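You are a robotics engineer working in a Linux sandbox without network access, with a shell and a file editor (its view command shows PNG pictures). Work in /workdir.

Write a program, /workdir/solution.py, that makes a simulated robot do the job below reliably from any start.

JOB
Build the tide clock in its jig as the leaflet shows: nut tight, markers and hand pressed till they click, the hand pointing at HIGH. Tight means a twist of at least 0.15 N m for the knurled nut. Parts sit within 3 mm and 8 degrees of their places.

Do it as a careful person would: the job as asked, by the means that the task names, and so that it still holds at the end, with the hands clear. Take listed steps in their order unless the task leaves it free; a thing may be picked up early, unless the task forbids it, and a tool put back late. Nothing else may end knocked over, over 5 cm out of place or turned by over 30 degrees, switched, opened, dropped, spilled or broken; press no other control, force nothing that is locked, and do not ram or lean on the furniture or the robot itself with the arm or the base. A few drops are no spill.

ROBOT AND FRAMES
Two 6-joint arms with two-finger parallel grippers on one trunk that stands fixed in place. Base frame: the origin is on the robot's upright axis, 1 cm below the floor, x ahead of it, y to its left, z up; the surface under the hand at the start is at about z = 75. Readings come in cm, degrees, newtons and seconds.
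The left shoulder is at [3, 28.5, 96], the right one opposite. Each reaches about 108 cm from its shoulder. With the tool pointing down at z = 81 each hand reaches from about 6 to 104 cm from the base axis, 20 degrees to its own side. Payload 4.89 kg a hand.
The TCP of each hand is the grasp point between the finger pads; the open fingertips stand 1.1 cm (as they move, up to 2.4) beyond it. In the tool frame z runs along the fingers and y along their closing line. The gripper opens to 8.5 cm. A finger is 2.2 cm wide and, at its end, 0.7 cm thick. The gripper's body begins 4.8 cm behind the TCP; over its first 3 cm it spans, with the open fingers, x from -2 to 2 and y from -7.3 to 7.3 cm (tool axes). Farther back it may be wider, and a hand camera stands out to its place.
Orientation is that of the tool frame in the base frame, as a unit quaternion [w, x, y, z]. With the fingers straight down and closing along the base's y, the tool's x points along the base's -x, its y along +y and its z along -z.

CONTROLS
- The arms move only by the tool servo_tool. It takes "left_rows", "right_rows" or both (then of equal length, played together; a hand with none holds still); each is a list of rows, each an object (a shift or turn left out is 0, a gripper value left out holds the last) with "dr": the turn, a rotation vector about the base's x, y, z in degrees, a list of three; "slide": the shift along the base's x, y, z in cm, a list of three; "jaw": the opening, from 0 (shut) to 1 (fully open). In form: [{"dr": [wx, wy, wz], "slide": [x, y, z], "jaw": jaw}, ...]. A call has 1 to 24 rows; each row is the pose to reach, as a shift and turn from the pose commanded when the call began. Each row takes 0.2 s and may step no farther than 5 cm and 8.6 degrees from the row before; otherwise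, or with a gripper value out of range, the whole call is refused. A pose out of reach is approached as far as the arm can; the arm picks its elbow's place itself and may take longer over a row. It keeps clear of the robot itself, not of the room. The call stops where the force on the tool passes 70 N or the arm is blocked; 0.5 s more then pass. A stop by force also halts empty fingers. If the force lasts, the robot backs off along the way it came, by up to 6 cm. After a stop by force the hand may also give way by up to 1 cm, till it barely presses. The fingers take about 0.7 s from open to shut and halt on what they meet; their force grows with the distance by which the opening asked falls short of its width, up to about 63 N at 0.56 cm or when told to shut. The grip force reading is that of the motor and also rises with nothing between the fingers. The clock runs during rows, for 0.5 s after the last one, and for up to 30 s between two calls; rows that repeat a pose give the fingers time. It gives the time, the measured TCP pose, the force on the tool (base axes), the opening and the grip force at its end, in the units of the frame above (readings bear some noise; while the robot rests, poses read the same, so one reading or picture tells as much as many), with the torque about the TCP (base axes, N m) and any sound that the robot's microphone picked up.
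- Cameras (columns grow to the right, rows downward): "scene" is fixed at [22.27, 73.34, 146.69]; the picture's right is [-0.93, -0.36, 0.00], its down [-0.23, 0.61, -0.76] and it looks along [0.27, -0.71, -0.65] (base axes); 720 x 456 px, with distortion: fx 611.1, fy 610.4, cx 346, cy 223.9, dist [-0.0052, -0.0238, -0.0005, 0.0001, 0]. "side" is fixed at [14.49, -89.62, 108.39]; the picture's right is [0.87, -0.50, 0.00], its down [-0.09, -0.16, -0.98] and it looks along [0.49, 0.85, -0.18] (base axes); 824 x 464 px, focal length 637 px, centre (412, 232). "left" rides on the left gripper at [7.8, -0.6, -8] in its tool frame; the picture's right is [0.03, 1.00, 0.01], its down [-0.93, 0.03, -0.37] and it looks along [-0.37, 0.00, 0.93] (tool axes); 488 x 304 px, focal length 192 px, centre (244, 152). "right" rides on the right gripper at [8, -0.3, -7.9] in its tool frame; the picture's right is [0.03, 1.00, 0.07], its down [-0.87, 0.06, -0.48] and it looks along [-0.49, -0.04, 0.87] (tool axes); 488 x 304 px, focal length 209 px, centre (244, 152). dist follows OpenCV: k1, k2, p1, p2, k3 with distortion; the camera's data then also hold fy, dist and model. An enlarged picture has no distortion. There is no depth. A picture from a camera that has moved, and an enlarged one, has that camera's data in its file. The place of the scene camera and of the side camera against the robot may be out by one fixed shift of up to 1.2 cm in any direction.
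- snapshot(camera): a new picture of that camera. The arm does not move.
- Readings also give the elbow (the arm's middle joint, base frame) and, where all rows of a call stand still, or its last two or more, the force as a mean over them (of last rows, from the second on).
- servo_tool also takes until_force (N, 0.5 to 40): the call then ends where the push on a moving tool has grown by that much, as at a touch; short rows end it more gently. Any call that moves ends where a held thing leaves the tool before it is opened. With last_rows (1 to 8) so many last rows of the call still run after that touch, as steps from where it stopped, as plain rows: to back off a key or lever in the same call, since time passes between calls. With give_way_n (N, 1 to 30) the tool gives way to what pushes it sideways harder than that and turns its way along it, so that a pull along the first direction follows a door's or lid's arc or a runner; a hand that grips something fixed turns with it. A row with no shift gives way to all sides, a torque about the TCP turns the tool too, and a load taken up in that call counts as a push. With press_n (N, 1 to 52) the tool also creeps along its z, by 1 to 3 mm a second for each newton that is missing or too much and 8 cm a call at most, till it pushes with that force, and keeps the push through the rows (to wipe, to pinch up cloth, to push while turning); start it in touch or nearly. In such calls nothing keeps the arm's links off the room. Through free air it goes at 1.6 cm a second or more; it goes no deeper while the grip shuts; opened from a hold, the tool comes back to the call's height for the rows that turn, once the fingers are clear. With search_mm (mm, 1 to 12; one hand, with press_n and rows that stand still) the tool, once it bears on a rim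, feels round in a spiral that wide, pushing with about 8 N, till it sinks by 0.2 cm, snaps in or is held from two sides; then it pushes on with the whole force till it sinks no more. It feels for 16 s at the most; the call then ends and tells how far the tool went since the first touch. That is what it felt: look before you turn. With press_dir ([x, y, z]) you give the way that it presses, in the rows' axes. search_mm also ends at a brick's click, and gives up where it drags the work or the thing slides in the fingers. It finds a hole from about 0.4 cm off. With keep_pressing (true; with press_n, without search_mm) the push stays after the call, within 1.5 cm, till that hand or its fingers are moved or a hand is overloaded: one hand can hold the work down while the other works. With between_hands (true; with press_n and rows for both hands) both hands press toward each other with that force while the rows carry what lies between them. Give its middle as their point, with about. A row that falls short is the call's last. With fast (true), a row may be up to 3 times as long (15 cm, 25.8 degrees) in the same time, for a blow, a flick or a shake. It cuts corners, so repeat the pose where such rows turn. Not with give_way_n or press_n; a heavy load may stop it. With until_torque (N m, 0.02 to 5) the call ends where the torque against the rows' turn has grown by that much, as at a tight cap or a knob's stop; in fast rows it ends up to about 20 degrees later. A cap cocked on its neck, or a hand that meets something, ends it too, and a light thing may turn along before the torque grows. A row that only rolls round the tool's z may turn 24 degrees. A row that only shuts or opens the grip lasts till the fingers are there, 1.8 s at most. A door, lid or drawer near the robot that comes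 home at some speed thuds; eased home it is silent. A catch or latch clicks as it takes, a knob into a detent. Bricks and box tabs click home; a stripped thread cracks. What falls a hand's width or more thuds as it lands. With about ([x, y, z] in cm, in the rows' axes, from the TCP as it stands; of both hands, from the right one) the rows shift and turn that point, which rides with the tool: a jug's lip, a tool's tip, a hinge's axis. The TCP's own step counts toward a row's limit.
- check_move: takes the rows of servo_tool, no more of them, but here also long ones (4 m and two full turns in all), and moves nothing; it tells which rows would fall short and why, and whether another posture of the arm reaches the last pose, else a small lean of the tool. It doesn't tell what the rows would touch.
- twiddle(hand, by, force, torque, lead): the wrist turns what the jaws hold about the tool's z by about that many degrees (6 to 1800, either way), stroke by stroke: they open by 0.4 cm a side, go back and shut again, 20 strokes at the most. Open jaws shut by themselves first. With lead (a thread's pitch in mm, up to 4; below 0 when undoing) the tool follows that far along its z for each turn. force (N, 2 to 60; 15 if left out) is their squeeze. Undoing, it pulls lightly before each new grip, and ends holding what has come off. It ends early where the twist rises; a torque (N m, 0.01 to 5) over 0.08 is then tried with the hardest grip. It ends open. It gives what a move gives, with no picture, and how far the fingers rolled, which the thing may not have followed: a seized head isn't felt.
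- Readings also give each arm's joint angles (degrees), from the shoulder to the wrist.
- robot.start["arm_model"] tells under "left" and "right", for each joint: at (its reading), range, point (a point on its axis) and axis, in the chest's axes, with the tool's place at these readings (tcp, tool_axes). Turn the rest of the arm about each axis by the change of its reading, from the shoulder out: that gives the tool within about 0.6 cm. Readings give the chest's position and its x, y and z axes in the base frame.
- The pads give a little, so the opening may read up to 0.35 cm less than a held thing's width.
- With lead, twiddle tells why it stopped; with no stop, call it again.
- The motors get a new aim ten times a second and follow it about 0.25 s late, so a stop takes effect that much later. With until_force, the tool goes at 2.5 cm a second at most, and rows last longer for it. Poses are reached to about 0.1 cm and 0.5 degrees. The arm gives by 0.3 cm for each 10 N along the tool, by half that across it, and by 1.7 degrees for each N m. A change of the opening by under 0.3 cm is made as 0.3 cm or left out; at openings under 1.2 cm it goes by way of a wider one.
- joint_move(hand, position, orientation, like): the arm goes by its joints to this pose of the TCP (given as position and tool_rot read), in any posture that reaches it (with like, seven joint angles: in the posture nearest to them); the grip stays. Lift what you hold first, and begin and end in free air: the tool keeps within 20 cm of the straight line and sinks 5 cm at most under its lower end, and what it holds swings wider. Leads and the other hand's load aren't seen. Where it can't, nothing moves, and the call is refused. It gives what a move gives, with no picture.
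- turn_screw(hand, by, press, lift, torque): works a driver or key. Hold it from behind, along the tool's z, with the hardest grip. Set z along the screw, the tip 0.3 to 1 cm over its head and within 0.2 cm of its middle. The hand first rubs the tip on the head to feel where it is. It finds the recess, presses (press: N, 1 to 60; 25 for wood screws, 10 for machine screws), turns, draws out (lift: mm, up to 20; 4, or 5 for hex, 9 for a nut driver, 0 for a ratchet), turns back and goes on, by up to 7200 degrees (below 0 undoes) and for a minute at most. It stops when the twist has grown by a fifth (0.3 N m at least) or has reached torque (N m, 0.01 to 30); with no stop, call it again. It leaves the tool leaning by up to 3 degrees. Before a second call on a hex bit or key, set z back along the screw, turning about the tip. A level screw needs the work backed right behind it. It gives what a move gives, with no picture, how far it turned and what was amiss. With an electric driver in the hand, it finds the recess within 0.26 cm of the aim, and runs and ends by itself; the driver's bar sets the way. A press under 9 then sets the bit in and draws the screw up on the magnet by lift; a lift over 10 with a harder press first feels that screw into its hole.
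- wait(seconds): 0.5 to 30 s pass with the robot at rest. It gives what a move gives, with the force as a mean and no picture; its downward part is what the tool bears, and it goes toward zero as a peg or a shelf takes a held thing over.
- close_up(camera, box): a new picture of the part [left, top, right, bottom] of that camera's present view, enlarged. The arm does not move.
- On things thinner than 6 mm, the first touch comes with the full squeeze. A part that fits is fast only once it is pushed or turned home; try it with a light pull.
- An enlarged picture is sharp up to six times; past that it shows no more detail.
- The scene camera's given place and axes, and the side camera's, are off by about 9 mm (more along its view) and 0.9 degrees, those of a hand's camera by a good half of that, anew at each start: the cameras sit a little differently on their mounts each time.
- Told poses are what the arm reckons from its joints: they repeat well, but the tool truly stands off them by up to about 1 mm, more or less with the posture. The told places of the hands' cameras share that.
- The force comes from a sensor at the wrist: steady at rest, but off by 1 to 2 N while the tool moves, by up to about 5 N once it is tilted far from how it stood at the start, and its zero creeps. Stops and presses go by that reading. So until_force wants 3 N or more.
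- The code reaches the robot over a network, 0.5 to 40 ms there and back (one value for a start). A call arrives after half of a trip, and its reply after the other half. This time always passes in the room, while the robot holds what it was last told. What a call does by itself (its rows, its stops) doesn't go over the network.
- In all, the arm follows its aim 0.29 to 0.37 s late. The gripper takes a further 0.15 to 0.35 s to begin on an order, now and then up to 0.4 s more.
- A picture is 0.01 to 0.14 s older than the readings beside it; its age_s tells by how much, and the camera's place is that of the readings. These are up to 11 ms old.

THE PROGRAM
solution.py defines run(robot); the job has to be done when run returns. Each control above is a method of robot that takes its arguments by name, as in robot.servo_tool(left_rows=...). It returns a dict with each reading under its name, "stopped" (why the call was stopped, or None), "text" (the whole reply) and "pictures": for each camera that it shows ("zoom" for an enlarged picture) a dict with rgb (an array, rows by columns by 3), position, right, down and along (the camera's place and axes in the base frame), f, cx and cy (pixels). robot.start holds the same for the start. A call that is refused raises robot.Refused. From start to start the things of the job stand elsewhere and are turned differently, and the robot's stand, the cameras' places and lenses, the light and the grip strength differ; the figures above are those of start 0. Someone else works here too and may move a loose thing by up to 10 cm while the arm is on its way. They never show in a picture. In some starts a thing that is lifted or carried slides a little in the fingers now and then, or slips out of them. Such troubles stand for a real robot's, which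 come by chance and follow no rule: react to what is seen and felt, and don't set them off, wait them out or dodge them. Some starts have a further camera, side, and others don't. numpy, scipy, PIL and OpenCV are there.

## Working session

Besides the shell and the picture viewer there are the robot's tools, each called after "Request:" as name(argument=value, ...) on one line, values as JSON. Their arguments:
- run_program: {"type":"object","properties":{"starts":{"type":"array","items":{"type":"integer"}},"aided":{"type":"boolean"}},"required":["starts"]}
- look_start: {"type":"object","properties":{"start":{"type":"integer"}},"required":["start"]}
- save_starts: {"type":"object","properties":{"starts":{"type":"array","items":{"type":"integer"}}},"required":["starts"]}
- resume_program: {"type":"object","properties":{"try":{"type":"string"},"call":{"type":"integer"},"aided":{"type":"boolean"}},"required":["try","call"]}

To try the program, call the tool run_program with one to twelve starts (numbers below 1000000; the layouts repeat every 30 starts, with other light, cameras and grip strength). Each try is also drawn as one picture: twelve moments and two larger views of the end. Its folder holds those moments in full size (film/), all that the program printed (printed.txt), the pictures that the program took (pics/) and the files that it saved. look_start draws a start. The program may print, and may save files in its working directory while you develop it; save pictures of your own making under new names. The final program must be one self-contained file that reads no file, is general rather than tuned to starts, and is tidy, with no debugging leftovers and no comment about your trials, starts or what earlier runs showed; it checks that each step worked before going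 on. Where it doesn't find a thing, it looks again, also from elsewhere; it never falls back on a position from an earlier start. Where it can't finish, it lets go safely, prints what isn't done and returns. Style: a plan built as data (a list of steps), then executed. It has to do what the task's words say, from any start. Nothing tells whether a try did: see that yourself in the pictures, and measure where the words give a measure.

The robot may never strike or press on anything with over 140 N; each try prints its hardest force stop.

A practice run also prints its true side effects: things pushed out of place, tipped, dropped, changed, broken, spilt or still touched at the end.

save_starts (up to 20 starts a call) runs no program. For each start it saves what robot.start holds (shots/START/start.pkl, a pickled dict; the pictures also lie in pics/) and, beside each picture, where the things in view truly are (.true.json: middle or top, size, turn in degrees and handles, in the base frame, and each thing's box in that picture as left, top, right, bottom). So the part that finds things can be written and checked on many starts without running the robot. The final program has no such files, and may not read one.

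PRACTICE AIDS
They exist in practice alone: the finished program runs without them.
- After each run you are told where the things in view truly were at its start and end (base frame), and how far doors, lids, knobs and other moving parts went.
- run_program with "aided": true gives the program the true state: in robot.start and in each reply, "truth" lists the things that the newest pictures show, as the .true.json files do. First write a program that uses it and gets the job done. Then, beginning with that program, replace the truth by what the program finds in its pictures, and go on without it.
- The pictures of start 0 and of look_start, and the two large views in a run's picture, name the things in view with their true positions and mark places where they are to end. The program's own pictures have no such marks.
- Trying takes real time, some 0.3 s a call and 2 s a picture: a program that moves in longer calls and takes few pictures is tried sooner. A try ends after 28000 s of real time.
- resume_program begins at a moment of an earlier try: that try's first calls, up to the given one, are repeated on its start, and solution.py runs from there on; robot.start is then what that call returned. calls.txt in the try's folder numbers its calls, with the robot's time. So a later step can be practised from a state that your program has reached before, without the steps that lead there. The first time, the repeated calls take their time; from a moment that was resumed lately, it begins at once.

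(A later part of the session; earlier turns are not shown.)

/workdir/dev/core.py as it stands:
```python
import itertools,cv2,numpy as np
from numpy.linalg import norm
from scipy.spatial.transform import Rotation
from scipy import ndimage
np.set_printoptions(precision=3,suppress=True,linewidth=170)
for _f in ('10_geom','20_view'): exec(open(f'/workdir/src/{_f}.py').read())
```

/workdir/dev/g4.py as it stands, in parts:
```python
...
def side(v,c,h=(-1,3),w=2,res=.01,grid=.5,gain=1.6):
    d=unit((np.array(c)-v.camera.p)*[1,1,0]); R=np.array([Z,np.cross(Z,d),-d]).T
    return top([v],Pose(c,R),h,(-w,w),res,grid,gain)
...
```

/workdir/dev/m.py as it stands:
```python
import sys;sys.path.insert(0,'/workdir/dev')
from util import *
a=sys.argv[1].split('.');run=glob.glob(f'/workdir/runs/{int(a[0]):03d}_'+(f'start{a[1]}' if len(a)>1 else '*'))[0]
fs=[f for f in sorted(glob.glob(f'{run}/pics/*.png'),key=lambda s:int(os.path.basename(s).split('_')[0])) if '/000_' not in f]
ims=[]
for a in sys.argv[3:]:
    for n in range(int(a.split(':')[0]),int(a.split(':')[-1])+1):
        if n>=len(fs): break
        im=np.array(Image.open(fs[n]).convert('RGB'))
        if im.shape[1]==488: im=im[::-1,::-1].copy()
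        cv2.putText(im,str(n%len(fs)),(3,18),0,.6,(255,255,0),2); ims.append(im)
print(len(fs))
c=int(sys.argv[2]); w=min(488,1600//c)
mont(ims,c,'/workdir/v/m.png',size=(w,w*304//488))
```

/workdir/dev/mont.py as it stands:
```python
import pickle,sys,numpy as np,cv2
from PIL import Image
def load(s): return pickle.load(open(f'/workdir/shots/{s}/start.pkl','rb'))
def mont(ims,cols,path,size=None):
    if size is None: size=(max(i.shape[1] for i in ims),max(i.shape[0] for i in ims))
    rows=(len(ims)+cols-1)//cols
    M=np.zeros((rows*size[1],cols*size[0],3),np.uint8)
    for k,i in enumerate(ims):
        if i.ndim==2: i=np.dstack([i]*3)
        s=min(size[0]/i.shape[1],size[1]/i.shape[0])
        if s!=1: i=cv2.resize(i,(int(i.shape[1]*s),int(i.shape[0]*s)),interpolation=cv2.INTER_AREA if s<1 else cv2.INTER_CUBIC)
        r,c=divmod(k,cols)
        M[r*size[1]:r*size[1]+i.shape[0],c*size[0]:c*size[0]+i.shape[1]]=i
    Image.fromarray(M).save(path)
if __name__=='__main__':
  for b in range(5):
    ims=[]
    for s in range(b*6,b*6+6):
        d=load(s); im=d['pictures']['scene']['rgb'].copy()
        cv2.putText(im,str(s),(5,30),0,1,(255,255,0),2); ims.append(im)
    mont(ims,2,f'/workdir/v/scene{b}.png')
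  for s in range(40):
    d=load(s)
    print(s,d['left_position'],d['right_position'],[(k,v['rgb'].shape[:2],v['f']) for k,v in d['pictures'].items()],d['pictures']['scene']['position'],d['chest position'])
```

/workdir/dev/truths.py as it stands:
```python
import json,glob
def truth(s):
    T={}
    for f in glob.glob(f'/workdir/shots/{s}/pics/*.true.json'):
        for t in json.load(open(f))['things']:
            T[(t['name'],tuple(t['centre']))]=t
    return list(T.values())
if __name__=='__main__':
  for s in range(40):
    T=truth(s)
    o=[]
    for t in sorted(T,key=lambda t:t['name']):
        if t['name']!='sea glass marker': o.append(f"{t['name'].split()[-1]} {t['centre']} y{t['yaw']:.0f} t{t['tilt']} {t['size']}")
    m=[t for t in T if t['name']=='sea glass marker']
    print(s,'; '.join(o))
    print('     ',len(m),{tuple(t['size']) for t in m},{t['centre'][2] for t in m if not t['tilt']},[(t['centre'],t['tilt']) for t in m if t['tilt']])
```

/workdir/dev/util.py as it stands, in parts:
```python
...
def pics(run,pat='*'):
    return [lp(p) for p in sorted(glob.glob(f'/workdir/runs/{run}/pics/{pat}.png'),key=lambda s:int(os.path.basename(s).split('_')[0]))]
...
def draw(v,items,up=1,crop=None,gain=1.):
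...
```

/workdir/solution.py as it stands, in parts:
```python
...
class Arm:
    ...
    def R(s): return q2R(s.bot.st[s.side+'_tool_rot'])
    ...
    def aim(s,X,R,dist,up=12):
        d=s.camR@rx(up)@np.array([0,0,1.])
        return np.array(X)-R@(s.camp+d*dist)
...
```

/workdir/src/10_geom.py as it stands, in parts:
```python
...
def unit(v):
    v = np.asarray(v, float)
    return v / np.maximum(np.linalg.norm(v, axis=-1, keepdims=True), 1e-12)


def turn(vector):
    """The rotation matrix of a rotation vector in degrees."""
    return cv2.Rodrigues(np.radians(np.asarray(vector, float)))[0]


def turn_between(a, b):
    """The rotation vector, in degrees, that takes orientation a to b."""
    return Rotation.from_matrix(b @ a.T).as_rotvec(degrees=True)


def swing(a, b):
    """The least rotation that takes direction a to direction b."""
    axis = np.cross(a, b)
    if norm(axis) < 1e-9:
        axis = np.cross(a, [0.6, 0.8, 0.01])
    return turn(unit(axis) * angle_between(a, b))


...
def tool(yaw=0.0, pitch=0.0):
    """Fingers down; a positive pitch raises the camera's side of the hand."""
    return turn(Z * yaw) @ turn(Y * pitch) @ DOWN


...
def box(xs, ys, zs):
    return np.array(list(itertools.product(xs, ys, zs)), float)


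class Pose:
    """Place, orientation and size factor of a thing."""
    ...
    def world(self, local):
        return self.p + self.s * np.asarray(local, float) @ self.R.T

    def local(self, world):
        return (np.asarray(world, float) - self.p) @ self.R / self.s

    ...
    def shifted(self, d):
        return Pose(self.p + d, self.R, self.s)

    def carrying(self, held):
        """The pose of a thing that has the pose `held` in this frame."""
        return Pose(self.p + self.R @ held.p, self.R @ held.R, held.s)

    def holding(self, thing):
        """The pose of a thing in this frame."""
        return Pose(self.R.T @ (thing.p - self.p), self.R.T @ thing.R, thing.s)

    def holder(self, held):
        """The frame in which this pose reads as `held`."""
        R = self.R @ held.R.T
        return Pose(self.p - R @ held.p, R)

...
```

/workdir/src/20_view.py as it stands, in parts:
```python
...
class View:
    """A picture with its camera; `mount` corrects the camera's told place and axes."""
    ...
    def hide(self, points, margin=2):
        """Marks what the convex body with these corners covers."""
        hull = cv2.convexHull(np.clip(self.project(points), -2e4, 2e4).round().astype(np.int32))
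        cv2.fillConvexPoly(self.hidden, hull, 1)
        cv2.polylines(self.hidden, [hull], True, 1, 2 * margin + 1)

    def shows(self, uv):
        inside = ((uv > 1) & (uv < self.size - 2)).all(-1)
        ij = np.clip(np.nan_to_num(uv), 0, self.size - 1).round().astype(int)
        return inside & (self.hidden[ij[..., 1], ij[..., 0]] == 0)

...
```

View /workdir/v/m.png

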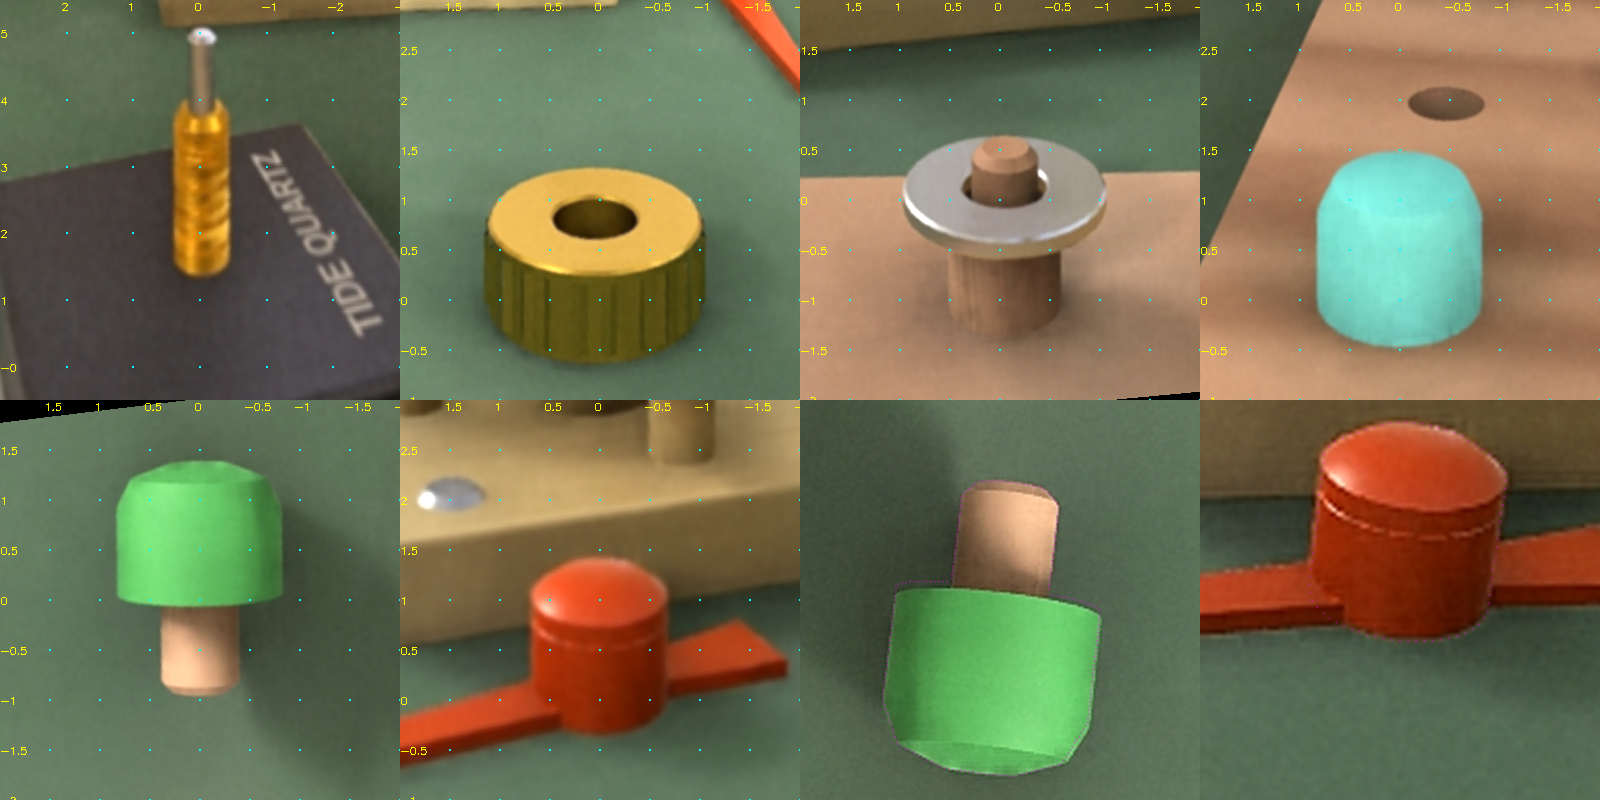

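```bash
cd /workdir
cat > src/40_arm.py <<'E'
# ---------------------------------------------------------------- arms

UPPER_ARM, FOREARM, WRIST_SIDE, WRIST_LINK, HAND_LENGTH = 42.5, 39.2, 13.4, 10.0, 24.2
FULL_OPENING = 8.5


def fingertip(opening):
    """How far the fingertips stand beyond the TCP at this opening."""
    return np.sqrt(5.7 ** 2 - (opening / 2 - 0.55) ** 2) - 3.27


class Arm:
    def __init__(self, rig, side):
        self.rig, self.side = rig, side
        self.sign = 1.0 if side == "left" else -1.0
        self.shoulder = np.array([6.0, 42.0 * self.sign, 96.0])
        self.mount = np.zeros(6)
        self.aim = self.pose
        self.bracket = self.pose.holding(View(rig.robot.snapshot(camera=side)["pictures"][side]).told)

    @property
    def pose(self):
        w, x, y, z = self.rig.state[self.side + "_tool_rot"]
        return Pose(self.rig.state[self.side + "_position"], Rotation.from_quat([x, y, z, w]).as_matrix())

    @property
    def force(self):
        return np.array(self.rig.state[self.side + "_force"], float)

    @property
    def torque(self):
        return np.array(self.rig.state[self.side + "_ft_torque"], float)

    @property
    def opening(self):
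        return float(self.rig.state[self.side + "_width"])

    @property
    def camera(self):
        """The hand camera in the tool's frame."""
        return self.bracket.carrying(Pose(self.mount[:3], turn(self.mount[3:])))

    def wrist(self, p, axis):
        """The wrist's middle, the normal of the arm's plane and the way the wrist link points."""
        middle = p - HAND_LENGTH * axis
        out = middle - self.shoulder
        lean = np.arcsin(min(1.0, WRIST_SIDE / max(norm(out[:2]), 1e-6)))
        pan = np.arctan2(out[1], out[0]) + self.sign * lean
        normal = np.array([-np.sin(pan), np.cos(pan), 0.0])
        return middle, normal, unit(np.cross(axis, normal))

    def roll(self, pose):
        link = self.wrist(pose.p, pose.axis)[2]
        return np.degrees(np.arctan2(link @ pose.R[:, 1], -link @ pose.R[:, 0]))

    def rolled(self, p, axis, roll):
        link = self.wrist(p, axis)[2]
        return Pose(p, np.array([-link, np.cross(link, axis), axis]).T @ turn(Z * roll))

    def reaches(self, pose):
        middle, normal, link = self.wrist(pose.p, pose.axis)
        out = middle - WRIST_LINK * link - self.shoulder
        ahead = out @ np.cross(normal, Z)
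        return (ahead > 4.0 and 14.0 < np.hypot(ahead, out[2]) < UPPER_ARM + FOREARM - 1.0
                and norm((middle - self.shoulder)[:2]) > WRIST_SIDE + 4.0
                and abs(self.roll(pose)) < 170.0 and abs(normal @ pose.axis) < 0.94)

    def path(self, start, goal, stride=4.0, sweep=8.0):
        """Rows from one pose to another that keep the last joint within its range."""
        tilt = turn_between(np.eye(3), swing(start.axis, goal.axis))
        first, last = self.roll(start), self.roll(goal)
        count = max(1, int(np.ceil(norm(goal.p - start.p) / stride)))
        while True:
            poses = [self.rolled(start.p + t * (goal.p - start.p), turn(t * tilt) @ start.axis,
                                 first + t * (last - first)) for t in np.arange(1, count + 1) / count]
            widest = max(norm(turn_between(a.R, b.R)) for a, b in zip([start] + poses, poses))
            if widest <= sweep:
                return poses
            if count > 150:
                raise Setback("no smooth path for the %s arm" % self.side)
            count = int(np.ceil(count * min(widest / sweep, 12.0)))

    def go(self, *goals, stride=4.0, sweep=8.0, opening=None, **options):
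        self.aim, poses = self.pose, []
        for goal in goals:
            poses += self.path(poses[-1] if poses else self.aim, goal, stride, sweep)
        return self.rig.play({self: poses + poses[-1:]}, opening, **options)

    def go_exactly(self, goal, **options):
        self.go(goal, **options)
        if norm(self.pose.p - goal.p) > 0.025 or norm(turn_between(self.pose.R, goal.R)) > 0.2:
            self.go(goal)

    def shift(self, d, **options):
        return self.go(self.pose.shifted(d), **options)

    def set_jaws(self, opening):
        self.aim = self.pose
        return self.rig.play({self: [self.aim]}, opening)

    def picture(self, around=None, size=0.0):
        """The whole view, or a close-up that is `size` cm high at the given point."""
        robot = self.rig.robot
        if around is None:
            picture = robot.snapshot(camera=self.side)["pictures"][self.side]
        else:
            c = self.pose.carrying(self.camera).local(around)
            depth, whole = max(c[2], 3.0), self.rig.frame_size
            half = whole / 2 * np.clip(self.focal * size / depth / whole[1], 1 / 6, 1)
            middle = np.clip(whole / 2 + self.focal * c[:2] / depth, half, whole - half)
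            corners = [float(v) for v in np.r_[middle - half, middle + half]]
            picture = robot.close_up(camera=self.side, box=corners)["pictures"]["zoom"]
        view = View(picture, self.mount)
        hand = view.told.holder(self.bracket)
        for part in finger_boxes(self.opening):
            view.hide(hand.world(box(*part)), int(0.03 * view.f / 12) + 1)
        return view


def finger_boxes(opening):
    """The pads, their backs and the links of both fingers, as x, y and z ranges in the tool's frame."""
    tip, half = fingertip(opening), opening / 2
    parts = [((-1.1, 1.1), (half, half + 0.7), (tip - 3.8, tip)),
             ((-0.8, 0.8), (half + 0.7, half + 1.35), (tip - 3.8, tip - 0.55)),
             ((-1.5, 1.5), (half + 0.05, half + 3.3), (tip - 5.6, tip - 3.8)),
             ((-2.0, 2.0), (0.0, min(half + 6.3, 7.4)), (-9.0, tip - 5.6))]
    return [(xs, (side * ys[0], side * ys[1]), zs) for xs, ys, zs in parts for side in (1, -1)]


class Rig:
    """The robot with its newest readings."""

    def __init__(self, robot):
        self.robot, self.state = robot, robot.start
        self.left, self.right = Arm(self, "left"), Arm(self, "right")
        self.arms = (self.left, self.right)

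    def call(self, control, **arguments):
        self.state = getattr(self.robot, control)(**arguments)
        return self.state

    def play(self, paths, opening=None, **options):
        """Runs the arms through their poses; ends early at a stop."""
        count = max(len(poses) for poses in paths.values())
        for begin in range(0, count, 24):
            rows = {}
            for arm, poses in paths.items():
                part = [poses[min(k, len(poses) - 1)] for k in range(begin, min(begin + 24, count))]
                rows[arm.side + "_rows"] = [row(arm.aim, pose, opening) for pose in part]
                arm.aim = part[-1]
            reply = self.call("servo_tool", **rows, **options)
            if reply["stopped"]:
                break
        return reply


def row(start, pose, opening=None):
    step = {"slide": (pose.p - start.p).tolist(), "dr": turn_between(start.R, pose.R).tolist()}
    if opening is not None:
        step["jaw"] = float(np.clip(opening / FULL_OPENING, 0, 1))
    return step


E
python3 - <<'E'
p='/workdir/src/40_arm.py';s=open(p).read()
s=s.replace('''        self.bracket = self.pose.holding(View(rig.robot.snapshot(camera=side)["pictures"][side]).told)
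''','''        view = View(rig.robot.snapshot(camera=side)["pictures"][side])
        self.bracket, self.focal, self.frame = self.pose.holding(view.told), view.f, view.size
''').replace("self.rig.frame_size","self.frame")
open(p,'w').write(s)
E
cat > src/00_head.py <<'E'
"""Builds the tide clock in its jig, as the leaflet on the bench shows."""

import itertools

import cv2
import numpy as np
from numpy.linalg import norm
from scipy import ndimage
from scipy.spatial.transform import Rotation


class Setback(Exception):
    """A step did not work out; it may be tried again."""


E
cat > dev/trace.py <<'E'

# ---- dev tracing
import pickle as _pk
np.set_printoptions(precision=2,suppress=True,linewidth=200)
_call=Rig.call
VERB=[True]
def _tcall(self,control,**kw):
    r=_call(self,control,**kw)
    extra={k:v for k,v in r.items() if not k.startswith(('left_','right_','chest','left j','right j')) and k not in('text','pictures','truth','time_s') and v is not None}
    o={k:v for k,v in kw.items() if not k.endswith('_rows')}
    if extra or VERB[0]:
        s=f"  . t{r['time_s']} {control if control!='servo_tool' else ''} {o or ''}"
        for a in self.arms:
            if a.side+'_rows' in kw or kw.get('hand')==a.side: s+=f" {a.side[0].upper()}{a.pose.p} F{a.force} T{a.torque} w{a.opening} g{r[a.side+'_grasp_force']}"
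        print(s,extra or '')
    return r
Rig.call=_tcall
E
cat > dev/e3.py <<'E'
def tr(robot,name,cam='scene'):
    t=robot.snapshot(camera=cam)['truth']; print('TRUTH',[(x['centre'],x['yaw'],x['tilt'],x['foot_top_z']) for x in t if name in x['name']])
J=Pose([59.84,8.06,76.09],turn(Z*1.75))
def run(robot):
    rig=Rig(robot);L,R=rig.arms
    for w in (0,2.5,5.6):
        L.go(Pose([44,8,79],tool()),opening=w); L.shift(-Z*3,stride=.15,until_force=4)
        print('tip',w,L.pose.p[2]-75,fingertip(w))
    L.shift(-Z*.3);L.shift(-Z*.3);L.shift(Z*8)
    M=Pose([39.98,18.04,74.98],turn(Z*103.8))
    g=Pose(M.p+Z*(.75+fingertip(5.6)),tool(M.yaw))
    L.go_exactly(g.shifted(Z*6),opening=7);L.go(g);L.set_jaws(5.2)
    held=L.pose.holding(M);L.shift(Z*7)
    g=J.holder(held);L.go(g.shifted(Z*6));L.go_exactly(g.shifted(Z*1));L.go(g.shifted(-Z*.3),stride=.15,until_force=5)
    print('dz',L.pose.p-g.p);L.set_jaws(6.6);L.shift(Z*12);tr(robot,'movement','left')
    D=Pose([58.28,31.425,80.3],turn(Z*76.46))
    def hold(side,inward,lean,press):
        Rm=turn(Z*side)@turn(Y*lean)@tool(0 if inward else 180)
        c=np.array([1.1 if inward else -1.1,0,fingertip(7)-.6])
        return Pose(turn(Z*side)@np.array([9.1-press,0,-1.16])-Rm@c,Rm)
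    def hands(D,press): return {L:D.carrying(hold(0,True,12,press)),R:D.carrying(hold(180,False,12,press))}
    H=hands(D,-1.2)
    for a in (L,R): print(a.reaches(H[a]),a.roll(H[a]));a.go(H[a].shifted(Z*12),opening=7);a.go_exactly(H[a])
    G=J.shifted(Z*2.76)
    up=D.shifted(Z*4);ov=Pose([*G.p[:2],up.p[2]],G.R)
    way=[Pose(up.p+(ov.p-up.p)*t,turn(Z*(D.yaw+(G.yaw-D.yaw)*t))) for t in np.linspace(0,1,22)]
    r=robot.check_move(**{a.side+'_rows':[row(a.pose,hands(q,0)[a]) for q in way[::3]+[G]] for a in (L,R)});print({k:v for k,v in r.items() if k not in('truth',)})
    for a in(L,R): a.aim=a.pose
    for press in(-.3,-.1,.1,.3,.5,.7):
        rig.play({a:[h]*2 for a,h in hands(D,press).items()})
        if norm(L.force)>15: break
    print('press',press)
    def carry(way,**o): rig.play({a:[hands(q,press)[a] for q in way] for a in(L,R)},**o)
    carry([D.shifted(Z*z) for z in np.linspace(.5,4,8)]);L.picture();R.picture();tr(robot,'tide dial')
    carry(way[:11]);carry(way[11:]);tr(robot,'tide dial')
    carry([G.shifted(Z*z) for z in (4.8,4.3,3.8,3.8)]);L.picture();R.picture();tr(robot,'tide dial')
    robot.close_up(camera='side',box=[270,240,450,350])
    carry([G.shifted(Z*z) for z in np.linspace(3.6,-.4,22)],until_force=6);tr(robot,'tide dial')
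    for a in(L,R): a.aim=a.pose
    rig.play({a:[a.pose.shifted(unit((a.pose.p-G.p)*[1,1,0])*k) for k in(.3,.6,1,1.5)] for a in (L,R)})
    R.shift(Z*15);L.shift(Z*15);tr(robot,'tide dial','left');L.go(Pose([40,45,105],tool()))
E
cat src/00_head.py src/10_geom.py src/20_view.py src/40_arm.py dev/trace.py dev/e3.py > solution.py
```

```text
(no output)
```

Request:
run_program(starts=[0], aided=true)

```text
start 0: the program ran to its end; ended at 77 s after 55 calls; force stops 0; side effects: none; picture: runs/006_start0/film.png
truly, at the start (base frame, cm): clock movement middle [39.4, 19.2, 77.3], turned 13.0 degrees; tide dial middle [58.3, 31.4, 79.7], turned -14.0 degrees; dial washer middle [55.5, -9.3, 76.4], turned -176.0 degrees; sea glass marker middle [58.5, -22.4, 76.7], turned -84.0 degrees; sea glass marker middle [51.9, -21.8, 76.2], turned 117.0 degrees; sea glass marker middle [64.5, -29.4, 75.8], turned -3.0 degrees; sea glass marker middle [64.3, -14.8, 76.7], turned -51.0 degrees; sea glass marker middle [68.7, -15.6, 76.7], turned -166.0 degrees; sea glass marker middle [69.1, -4.2, 75.8], turned 69.0 degrees; sea glass marker middle [56.2, -15.4, 76.2], turned 2.0 degrees; sea glass marker middle [67.2, -24.0, 76.7], turned -150.0 degrees; sea glass marker middle [69.4, -11.4, 76.7], turned 20.0 degrees; sea glass marker middle [68.0, -19.8, 76.7], turned -25.0 degrees; sea glass marker middle [60.7, -9.9, 76.7], turned -138.0 degrees; sea glass marker middle [63.6, -19.0, 76.7], turned 121.0 degrees; knurled nut middle [41.9, -2.0, 75.4], turned 170.0 degrees
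truly, at the end (base frame, cm): clock movement middle [61.0, 8.1, 78.9], turned -88.0 degrees; tide dial middle [59.9, 8.1, 78.7], turned -88.0 degrees; dial washer middle [55.5, -9.3, 76.4], turned -176.0 degrees; sea glass marker middle [58.5, -22.4, 76.7], turned -84.0 degrees; sea glass marker middle [51.9, -21.8, 76.2], turned 117.0 degrees; sea glass marker middle [64.5, -29.4, 75.8], turned -3.0 degrees; sea glass marker middle [64.3, -14.8, 76.7], turned -51.0 degrees; sea glass marker middle [68.7, -15.6, 76.7], turned -166.0 degrees; sea glass marker middle [69.1, -4.2, 75.8], turned 69.0 degrees; sea glass marker middle [56.2, -15.4, 76.2], turned 2.0 degrees; sea glass marker middle [67.2, -24.0, 76.7], turned -150.0 degrees; sea glass marker middle [69.4, -11.4, 76.7], turned 20.0 degrees; sea glass marker middle [68.0, -19.8, 76.7], turned -25.0 degrees; sea glass marker middle [60.7, -9.9, 76.7], turned -138.0 degrees; sea glass marker middle [63.6, -19.0, 76.7], turned 121.0 degrees; knurled nut middle [41.9, -2.0, 75.4], turned 170.0 degrees
w7.06 g0.1 
{'stopped': None, 'text': 'every row is in reach', 'every row is in reach': '', 'pictures': {}}
  . t49.4   L[60.74 41.84 79.91] F[ 0.3  0.  -0.4] T[ 0.01  0.02 -0.01] w7.06 g0.0 R[55.83 21.05 79.85] F[ 0.1 -1.3 -0.8] T[0.2  0.   0.03] w7.06 g0.1 
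  . t50.5   L[60.72 41.62 79.91] F[ 0.5  0.  -0.6] T[-0.01  0.03 -0.02] w7.06 g0.1 R[55.88 21.16 79.86] F[-0.4 -1.1 -1.1] T[ 0.17 -0.06  0.01] w7.06 g0.1 
  . t51.5   L[60.67 41.48 79.91] F[ 1.  -0.7 -0.7] T[ 0.12  0.1  -0.02] w7.06 g0.1 R[55.9  21.4  79.87] F[-0.2 -0.8 -1.7] T[ 0.18 -0.06  0.02] w7.06 g0.1 
  . t52.5   L[60.64 41.24 79.92] F[ 0.5 -0.4 -0.5] T[ 0.09  0.05 -0.03] w7.06 g0.1 R[55.98 21.56 79.88] F[ 0.5 -0.8 -1.1] T[0.14 0.05 0.04] w7.06 g0.0 
  . t53.5   L[60.57 41.12 79.9 ] F[ 0.2  0.7 -0.4] T[ 0.03  0.02 -0.04] w7.06 g0.6 R[56.   21.76 79.86] F[ 0.3 -2.3 -1.5] T[ 0.26  0.02 -0.01] w7.06 g0.2 
  . t54.5   L[60.52 41.11 79.93] F[ 2.7  8.2 -1.1] T[0.06 0.09 0.02] w7.06 g0.4 R[56.02 21.77 79.85] F[-2.  -8.7 -0.2] T[0.09 0.1  0.02] w7.06 g0.0 
press 0.7
  . t56.8   L[60.57 41.11 83.9 ] F[ 2.   7.2 -1.6] T[ 0.15 -0.04  0.01] w7.06 g0.3 R[56.05 21.71 83.77] F[-1.5 -8.3 -2.7] T[0.04 0.06 0.01] w7.06 g0.5 
TRUTH [([58.3, 31.4, 83.7], -13.0, 0, [83.1, 84.3])]
  . t59.6   L[66.5  26.88 83.91] F[ 6.4  6.5 -1.3] T[ 0.11 -0.03 -0.08] w7.06 g0.4 R[51.51 13.78 83.78] F[-6.6 -7.9 -2.7] T[ 0.1  -0.06 -0.02] w7.06 g0.7 
  . t62.6   L[69.78  8.45 83.92] F[ 9.1 -0.2 -1.1] T[ 0.13 -0.13  0.01] w7.06 g0.3 R[49.87  7.75 83.76] F[-10.3  -0.9  -3.3] T[ 0.06 -0.06  0.09] w7.06 g0.5 
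TRUTH [([59.8, 8.1, 83.8], -88.0, 0, [83.1, 84.4])]
  . t64.1   L[69.77  8.49 82.34] F[ 9.6  0.2 -0.4] T[ 0.07 -0.02  0.  ] w7.06 g0.5 R[49.89  7.73 82.09] F[-10.8  -0.9  -2.5] T[ 0.07 -0.18  0.04] w7.06 g0.7 
TRUTH [([59.8, 8.1, 82.1], -88.0, 1, [81.5, 82.8])]
  . t69.2  {'until_force': 6} L[69.65  8.4  78.22] F[5.3 0.5 1.2] T[ 0.07  0.05 -0.07] w7.06 g1.0 R[50.03  7.79 78.07] F[-5.5 -1.9 -0.9] T[ 0.21 -0.08  0.04] w7.06 g0.4 
TRUTH [([59.9, 8.1, 78.7], -88.0, 3, [77.6, 79.8])]
  . t70.6   L[70.95  8.43 78.06] F[ 0.   0.2 -0.6] T[ 0.    0.02 -0.03] w7.06 g0.0 R[48.72  7.72 78.03] F[-0.3 -1.6 -1.9] T[ 0.25 -0.1   0.05] w7.06 g0.1 
  . t72.2   R[48.67  7.68 93.02] F[-0.3 -1.6 -2.2] T[ 0.22 -0.08  0.05] w7.06 g0.1 
  . t73.8   L[70.95  8.45 93.07] F[-0.1  0.  -0.2] T[ 0.01  0.   -0.03] w7.06 g0.0 
TRUTH [([59.9, 8.1, 78.7], -88.0, 3, [77.6, 79.8])]
  . t77.3   L[ 40.05  44.96 104.92] F[ 0.4 -0.3 -0.5] T[ 0.06  0.03 -0.02] w7.06 g0.0
```

```bash
cd /workdir; head -c 5200 runs/006_start0/printed.txt; tail -1 runs/006_start0/calls.txt
```

```text
  . t2.5   L[44.    7.98 78.94] F[-0.8 -0.4 -0.3] T[ 0.07 -0.12 -0.01] w0.0 g50.2 
  . t5.6  {'until_force': 4} L[44.01  7.97 77.35] F[0.2 0.1 0.1] T[-0.01  0.01  0.  ] w0.0 g50.2 {'stopped': "stopped in row 13 (left hand): the force on the tool changed by as much as was asked; the commanded pose now lies on the row's line, as far along as the tool got", 'stopped in row 13 (left hand)': "the force on the tool changed by as much as was asked; the commanded pose now lies on the row's line, as far along as the tool got"}
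tip 0 2.3499999999999943 2.403402858955108
  . t6.7   L[43.97  8.   79.05] F[-0.1 -0.3 -0.7] T[ 0.06 -0.03 -0.01] w2.5 g0.0 
  . t9.8  {'until_force': 4} L[43.99  7.97 77.37] F[ 0.3 -0.2  0.3] T[ 0.04  0.02 -0.03] w2.5 g0.1 {'stopped': "stopped in row 13 (left hand): the force on the tool changed by as much as was asked; the commanded pose now lies on the row's line, as far along as the tool got", 'stopped in row 13 (left hand)': "the force on the tool changed by as much as was asked; the commanded pose now lies on the row's line, as far along as the tool got"}
tip 2.5 2.3700000000000045 2.3868542494923806
  . t10.8   L[43.98  7.99 78.99] F[-0.4  0.  -0.2] T[ 0.01 -0.08 -0.03] w5.62 g0.1 
  . t14.6  {'until_force': 4} L[44.    8.   76.95] F[-0.1  0.   0. ] T[ 0.01 -0.06 -0.01] w5.62 g0.1 {'stopped': "stopped in row 16 (left hand): the force on the tool changed by as much as was asked; the commanded pose now lies on the row's line, as far along as the tool got", 'stopped in row 16 (left hand)': "the force on the tool changed by as much as was asked; the commanded pose now lies on the row's line, as far along as the tool got"}
tip 5.6 1.9500000000000028 1.9671270750288277
  . t15.6   L[43.99  7.99 76.94] F[-1.9  0.6  7.1] T[ 0.09 -0.03 -0.01] w5.62 g1.3 
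  . t16.6   L[43.99  7.97 76.93] F[-3.6  1.3 15. ] T[0.13 0.03 0.01] w5.69 g4.0 
  . t17.8   L[44.03  8.05 84.38] F[-0.1 -0.1 -0.9] T[ 0.02 -0.03 -0.01] w5.62 g0.0 
  . t21.4   L[39.96 18.05 83.66] F[-0.3  0.  -0.5] T[ 0.02 -0.07 -0.03] w6.98 g0.1 
  . t22.4   L[39.96 18.04 83.65] F[-0.3  0.3 -0.3] T[-0.01 -0.06 -0.02] w6.98 g0.1 
  . t23.7   L[39.95 18.02 77.74] F[ 0.  -0.4  0. ] T[ 0.07 -0.02 -0.01] w6.98 g0.1 
  . t25.1   L[39.95 18.02 77.76] F[ 0.3 -0.4 -0.3] T[ 0.07  0.01 -0.01] w5.38 g16.5 
  . t26.3   L[39.98 18.02 84.83] F[ 0.  -0.3 -0.7] T[ 0.06  0.   -0.03] w5.38 g17.0 
  . t29.7   L[59.85  8.07 84.81] F[ 0.2 -0.2 -0.8] T[ 0.04  0.   -0.03] w5.38 g17.1 
  . t30.9   L[59.74  8.15 79.82] F[ 0.2 -0.1 -0.6] T[ 0.03  0.01 -0.01] w5.38 g17.3 
  . t32.0   L[59.88  8.07 79.91] F[-0.1 -0.2 -0.9] T[0.06 0.   0.  ] w5.38 g16.9 
  . t33.7  {'until_force': 5} L[59.95  8.05 79.51] F[-0.3 -0.8  0.4] T[ 0.16 -0.09 -0.02] w5.38 g17.2 {'stopped': "stopped in row 6 (left hand): the force on the tool changed by as much as was asked; the commanded pose now lies on the row's line, as far along as the tool got", 'stopped in row 6 (left hand)': "the force on the tool changed by as much as was asked; the commanded pose now lies on the row's line, as far along as the tool got"}
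dz [ 0.12 -0.04  0.64]
  . t34.9   L[59.95  8.05 79.5 ] F[ 0.  -0.3 -0.5] T[ 0.09 -0.02 -0.01] w6.63 g0.1 
  . t36.3   L[59.86  8.03 91.47] F[ 0.3 -0.2  0. ] T[ 0.04  0.03 -0.01] w6.63 g0.0 
TRUTH [([61.1, 8.1, 78.9], -88.0, 7, [76.1, 81.7])]
True -56.47385604623103
  . t39.1   L[61.07 42.71 91.93] F[ 0.4 -0.9  0.1] T[ 0.17  0.01 -0.02] w7.06 g0.0 
  . t40.8   L[60.94 42.64 79.89] F[ 0.1  0.1 -0.2] T[-0.01 -0.02  0.01] w7.06 g0.0 
  . t41.8   L[61.05 42.68 79.91] F[ 0.1  0.1 -0.4] T[-0.01 -0.02  0.  ] w7.06 g0.1 
True -36.34492722841053
  . t46.0   R[55.53 20.16 91.85] F[ 0.3 -0.9 -1.3] T[0.15 0.06 0.03] w7.06 g0.0 
  . t47.4   R[55.64 20.18 79.94] F[ 0.9 -0.4 -1.1] T[0.08 0.11 0.06] w7.06 g0.0 
  . t48.4   R[55.51 20.14 79.94] F[ 0.2 -0.5 -0.3] T[0.09 0.02 0.03] w7.06 g0.1 
{'stopped': None, 'text': 'every row is in reach', 'every row is in reach': '', 'pictures': {}}
  . t49.4   L[60.74 41.84 79.91] F[ 0.3  0.  -0.4] T[ 0.01  0.02 -0.01] w7.06 g0.0 R[55.83 21.05 79.85] F[ 0.1 -1.3 -0.8] T[0.2  0.   0.03] w7.06 g0.1 
  . t50.5   L[60.72 41.62 79.91] F[ 0.5  0.  -0.6] T[-0.01  0.03 -0.02] w7.06 g0.1 R[55.88 21.16 79.86] F[-0.4 -1.1 -1.1] T[ 0.17 -0.06  0.01] w7.06 g0.1 
  . t51.5   L[60.67 41.48 79.91] F[ 1.  -0.7 -0.7] T[ 0.12  0.1  -0.02] w7.06 g0.1 R[55.9  21.4  79.87] F[-0.2 -0.8 -1.7] T[ 0.18 -0.06  0.02] w7.06 g0.1 
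  . t52.5   L[60.64 41.24 79.92] F[ 0.5 -0.4 -0.5] T[ 0.09  0.05 -0.03] w7.06 g0.1 R[55.98 21.56 79.88] F[ 0.5 -0.8 -1.1] T[0.14 0.05 0.04] w7.06 g0.0 
  . t53.5   L[60.57 41.12 79.9 ] F[ 0.2  0.7 -0.4] T[ 0.03  0.02 -0.04] w7.06 g0.6 R[56.   21.76 79.86] F[ 0.3 -2.3 -1.5] T[ 0.26  0.02 -0.01] w7.06 g0.2 
  . t54.5   L[60.52 41.11 79.93] F[ 2.7  8.2 -1.1] T[0.06 0.09 0.02] w7.06 g0.4 R[56.02 21.77 79.85] F[-2.  -8.7 -0.2] T[0.09 0.1  0.02] w7.06 g0.0 
press 0.7
  . t56.8   L[60.57 41.11 83.9 ] F[ 2.   7.2 -1.6] T[ 0.15 -0.04  0.01] w7.06 g0.3 R[56.05 21.71 83.77] F[-1.5 -8.3 -2.7] T[0.04 0.06 0.01] w7.06 g0.5 
TRUTH [([58.3, 31.4, 83.7], -13.0, 0, [83.1, 84.3])]
  . t59.6   L[66.5  26.88 83.91] F[ 6.4  6.5 -1.3] T[ 0.11 -0.03 -0.08] w7.06 g0.4 R[51.51 13.78 83.78] F55 77.3 s servo_tool
```

```bash
cd /workdir/dev; cat > g5.py <<'E'
from util import *
from core import *
from truths import truth
grey=lambda v:-v.smooth.mean(-1)
ims=[]
for s in (0,1,2):
    t=[x for x in truth(s) if x['name']=='tide dial'][0]
    V=[View(p) for p in pics(f'005_start{s}','*zoom')]
    D=Pose([*t['centre'][:2],t['foot_top_z'][1]],turn(Z*(t['yaw']+90)),1)
    from g2 import top
    ims.append(top(V[1:5],D,(-12,12),(-12,12),.05,2,1));print(t['size'])
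V=[View(p) for p in pics('006_start0','*zoom')]
ims.append(V[0].rgb.astype(np.uint8))
ims+=[p['rgb'] for p in pics('006_start0','*left')[-2:-1]+pics('006_start0','*right')[-1:]]
mont(ims,3,'/workdir/v/m.png',(480,480))
E
python3 g5.py; cd ..; cat > dev/e4.py <<'E'
def run(robot):
    rig=Rig(robot);L,R=rig.arms;VERB[0]=False
    def to(p,Rm=None,stride=4,hold=1,tag='',**o):
        g=Pose(p,L.aim.R if Rm is None else Rm)
        ps=L.path(L.aim,g,stride);rig.play({L:ps+ps[-1:]*hold},**o)
        print(tag,np.array(p),'err mm',10*(L.pose.p-g.p),'deg',turn_between(g.R,L.pose.R),rig.state['left_joint angles'])
    to([60,8,90],tool())
    for k in range(3): to([60,8,90],tag='same')
    for k in range(2): rig.call('wait',seconds=2);print(L.pose.p)
    for k in range(1,8): to([60,8,90-k*.5],tag='down')
    for k in range(1,7): to([60+.03*k,8,86.5],tag='+x')
    for k in range(1,9): to([60.18-.03*k,8,86.5],tag='-x')
    for k in range(1,7): to([59.94,8+.03*k,86.5],tag='+y')
    for k in range(1,7): to([59.94,8.18,86.5-.1*k],tag='-z')
    for k in range(2):
        to([60,8,90],tag='up');to([60,8,86],tag='dn');to([60,8,85],stride=.15,tag='slow',until_force=5)
E
cat src/00_head.py src/10_geom.py src/20_view.py src/40_arm.py dev/trace.py dev/e4.py > solution.py
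```

```text
[17.4, 17.4, 1.2]
[19.3, 19.3, 1.3]
[19.1, 19.1, 1.3]
```

Request:
run_program(starts=[0])

```text
start 0: the program ran to its end; ended at 53 s after 47 calls; force stops 0; side effects: none; picture: runs/007_start0/film.png
truly, at the start (base frame, cm): clock movement middle [39.4, 19.2, 77.3], turned 13.0 degrees; tide dial middle [58.3, 31.4, 79.7], turned -14.0 degrees; dial washer middle [55.5, -9.3, 76.4], turned -176.0 degrees; sea glass marker middle [58.5, -22.4, 76.7], turned -84.0 degrees; sea glass marker middle [51.9, -21.8, 76.2], turned 117.0 degrees; sea glass marker middle [64.5, -29.4, 75.8], turned -3.0 degrees; sea glass marker middle [64.3, -14.8, 76.7], turned -51.0 degrees; sea glass marker middle [68.7, -15.6, 76.7], turned -166.0 degrees; sea glass marker middle [69.1, -4.2, 75.8], turned 69.0 degrees; sea glass marker middle [56.2, -15.4, 76.2], turned 2.0 degrees; sea glass marker middle [67.2, -24.0, 76.7], turned -150.0 degrees; sea glass marker middle [69.4, -11.4, 76.7], turned 20.0 degrees; sea glass marker middle [68.0, -19.8, 76.7], turned -25.0 degrees; sea glass marker middle [60.7, -9.9, 76.7], turned -138.0 degrees; sea glass marker middle [63.6, -19.0, 76.7], turned 121.0 degrees; knurled nut middle [41.9, -2.0, 75.4], turned 170.0 degrees
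truly, at the end (base frame, cm): clock movement middle [39.4, 19.2, 77.3], turned 13.0 degrees; tide dial middle [58.3, 31.4, 79.7], turned -14.0 degrees; dial washer middle [55.5, -9.3, 76.4], turned -176.0 degrees; sea glass marker middle [58.5, -22.4, 76.7], turned -84.0 degrees; sea glass marker middle [51.9, -21.8, 76.2], turned 117.0 degrees; sea glass marker middle [64.5, -29.4, 75.8], turned -3.0 degrees; sea glass marker middle [64.3, -14.8, 76.7], turned -51.0 degrees; sea glass marker middle [68.7, -15.6, 76.7], turned -166.0 degrees; sea glass marker middle [69.1, -4.2, 75.8], turned 69.0 degrees; sea glass marker middle [56.2, -15.4, 76.2], turned 2.0 degrees; sea glass marker middle [67.2, -24.0, 76.7], turned -150.0 degrees; sea glass marker middle [69.4, -11.4, 76.7], turned 20.0 degrees; sea glass marker middle [68.0, -19.8, 76.7], turned -25.0 degrees; sea glass marker middle [60.7, -9.9, 76.7], turned -138.0 degrees; sea glass marker middle [63.6, -19.0, 76.7], turned 121.0 degrees; knurled nut middle [41.9, -2.0, 75.4], turned 170.0 degrees
.23  0.  ] [20.0, 28.7, 0.0, 96.4, 125.0, 89.7, 20.0]
-x [60.03  8.   86.5 ] err mm [ 0.9 -0.2  0. ] deg [-0.23  0.23  0.  ] [20.0, 28.7, 0.0, 96.4, 125.0, 89.7, 20.0]
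-x [60.   8.  86.5] err mm [ 0.  -0.6  0.1] deg [-0.23  0.23  0.  ] [20.0, 28.7, 0.0, 96.5, 125.0, 89.7, 20.0]
-x [59.97  8.   86.5 ] err mm [ 0.4 -0.6  0.1] deg [-0.23  0.23  0.  ] [20.0, 28.7, 0.0, 96.5, 125.0, 89.7, 20.0]
-x [59.94  8.   86.5 ] err mm [ 0.7 -0.6  0.1] deg [-0.23  0.23  0.  ] [20.0, 28.7, 0.0, 96.5, 125.0, 89.7, 20.0]
+y [59.94  8.03 86.5 ] err mm [ 0.3  0.1 -0.1] deg [-0.23  0.23  0.  ] [19.9, 28.6, 0.0, 96.6, 125.1, 89.7, 20.0]
+y [59.94  8.06 86.5 ] err mm [ 0.3 -0.2 -0.1] deg [-0.23  0.23  0.  ] [19.9, 28.6, 0.0, 96.6, 125.1, 89.7, 20.0]
+y [59.94  8.09 86.5 ] err mm [ 0.3 -0.5 -0.1] deg [-0.23  0.23  0.  ] [19.9, 28.6, 0.0, 96.6, 125.1, 89.7, 20.0]
+y [59.94  8.12 86.5 ] err mm [ 0.3 -0.8 -0.1] deg [-0.23  0.23  0.  ] [19.9, 28.6, 0.0, 96.6, 125.1, 89.7, 20.0]
+y [59.94  8.15 86.5 ] err mm [-0.1 -0.1  0.1] deg [-0.23  0.23  0.  ] [19.9, 28.5, 0.0, 96.8, 125.2, 89.7, 19.9]
+y [59.94  8.18 86.5 ] err mm [-0.2 -0.4  0. ] deg [-0.23  0.23  0.  ] [19.9, 28.5, 0.0, 96.8, 125.2, 89.7, 19.9]
-z [59.94  8.18 86.4 ] err mm [ 0.  -0.4 -0.2] deg [-0.23  0.23  0.  ] [19.9, 28.6, 0.0, 96.8, 125.3, 89.7, 19.9]
-z [59.94  8.18 86.3 ] err mm [-0.1 -0.6  0. ] deg [-0.23  0.23  0.  ] [19.9, 28.7, 0.0, 96.9, 125.4, 89.7, 19.9]
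-z [59.94  8.18 86.2 ] err mm [-0.2 -0.5  0. ] deg [-0.23  0.23  0.  ] [19.9, 28.7, 0.0, 96.9, 125.6, 89.7, 19.9]
-z [59.94  8.18 86.1 ] err mm [-0.1 -0.4  0. ] deg [-0.23  0.23  0.  ] [19.9, 28.8, 0.0, 97.0, 125.7, 89.7, 19.9]
-z [59.94  8.18 86.  ] err mm [ 0.  -0.5 -0.2] deg [-0.23  0.23  0.  ] [19.9, 28.9, 0.0, 97.0, 125.8, 89.7, 19.9]
-z [59.94  8.18 85.9 ] err mm [ 0.  -0.6 -0.3] deg [-0.23  0.23  0.  ] [19.9, 29.0, 0.0, 97.1, 126.0, 89.7, 19.9]
up [60  8 90] err mm [-0.2 -0.5 -0.1] deg [-0.23  0.23  0.  ] [20.0, 26.1, 0.0, 94.5, 120.5, 89.7, 20.0]
dn [60  8 86] err mm [-0.5 -0.7 -0.7] deg [0. 0. 0.] [20.2, 29.0, 0.0, 96.9, 126.0, 90.1, 20.2]
slow [60  8 85] err mm [ 0.1 -0.5  0.3] deg [-0.   -0.11  0.  ] [20.1, 29.8, 0.0, 97.3, 127.2, 90.1, 20.2]
up [60  8 90] err mm [-0.2 -0.1 -0.1] deg [-0.   -0.11  0.  ] [20.1, 26.0, 0.0, 94.6, 120.7, 90.1, 20.2]
dn [60  8 86] err mm [-0.2 -0.4 -0.5] deg [-0.   -0.11  0.  ] [20.1, 29.1, 0.0, 96.8, 125.9, 90.1, 20.2]
slow [60  8 85] err mm [ 0.2 -0.5  0. ] deg [-0.   -0.11  0.  ] [20.1, 29.9, 0.0, 97.3, 127.2, 90.1, 20.2]
```

```bash
cd /workdir; head -14 runs/007_start0/printed.txt
```

```text
 [60  8 90] err mm [ 0.3 -0.6 -0.1] deg [-0.23  0.23  0.  ] [20.0, 26.1, 0.0, 94.4, 120.4, 89.7, 20.0]
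same [60  8 90] err mm [ 0.4 -0.4  0.1] deg [-0.23  0.23  0.  ] [20.0, 26.1, 0.0, 94.5, 120.4, 89.7, 20.0]
same [60  8 90] err mm [ 0.4 -0.4  0.1] deg [-0.23  0.23  0.  ] [20.0, 26.1, 0.0, 94.5, 120.4, 89.7, 20.0]
same [60  8 90] err mm [ 0.3 -0.4  0.1] deg [-0.23  0.23  0.  ] [20.0, 26.1, 0.0, 94.5, 120.4, 89.7, 20.0]
[60.04  7.96 90.01]
[60.04  7.96 90.01]
down [60.   8.  89.5] err mm [ 0.1 -0.5  0. ] deg [-0.23  0.23  0.  ] [20.0, 26.4, 0.0, 94.8, 121.1, 89.7, 20.0]
down [60.  8. 89.] err mm [ 0.1 -0.6  0. ] deg [-0.23  0.23  0.  ] [20.0, 26.8, 0.0, 95.1, 121.8, 89.7, 20.0]
down [60.   8.  88.5] err mm [ 0.1 -0.5 -0.3] deg [-0.23  0.23  0.  ] [20.0, 27.2, 0.0, 95.4, 122.4, 89.7, 20.0]
down [60.  8. 88.] err mm [ 0.4 -0.5  0. ] deg [-0.23  0.23  0.  ] [20.0, 27.6, 0.0, 95.7, 123.1, 89.7, 20.0]
down [60.   8.  87.5] err mm [ 0.3 -0.6 -0.4] deg [-0.23  0.23  0.  ] [20.0, 27.9, 0.0, 95.9, 123.8, 89.7, 20.0]
down [60.  8. 87.] err mm [ 0.2 -0.8 -0.1] deg [-0.23  0.23  0.  ] [20.0, 28.3, 0.0, 96.2, 124.4, 89.7, 20.0]
down [60.   8.  86.5] err mm [ 0.1 -0.7  0. ] deg [-0.23  0.23  0.  ] [20.0, 28.7, 0.0, 96.5, 125.0, 89.7, 20.0]
+x [60.03  8.   86.5 ] err mm [-0.1 -0.8  0.1] deg [-0.23  0.23  0.  ] [20.0, 28.7, 0.0, 96.5, 125.0, 89.7, 20.0]
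```

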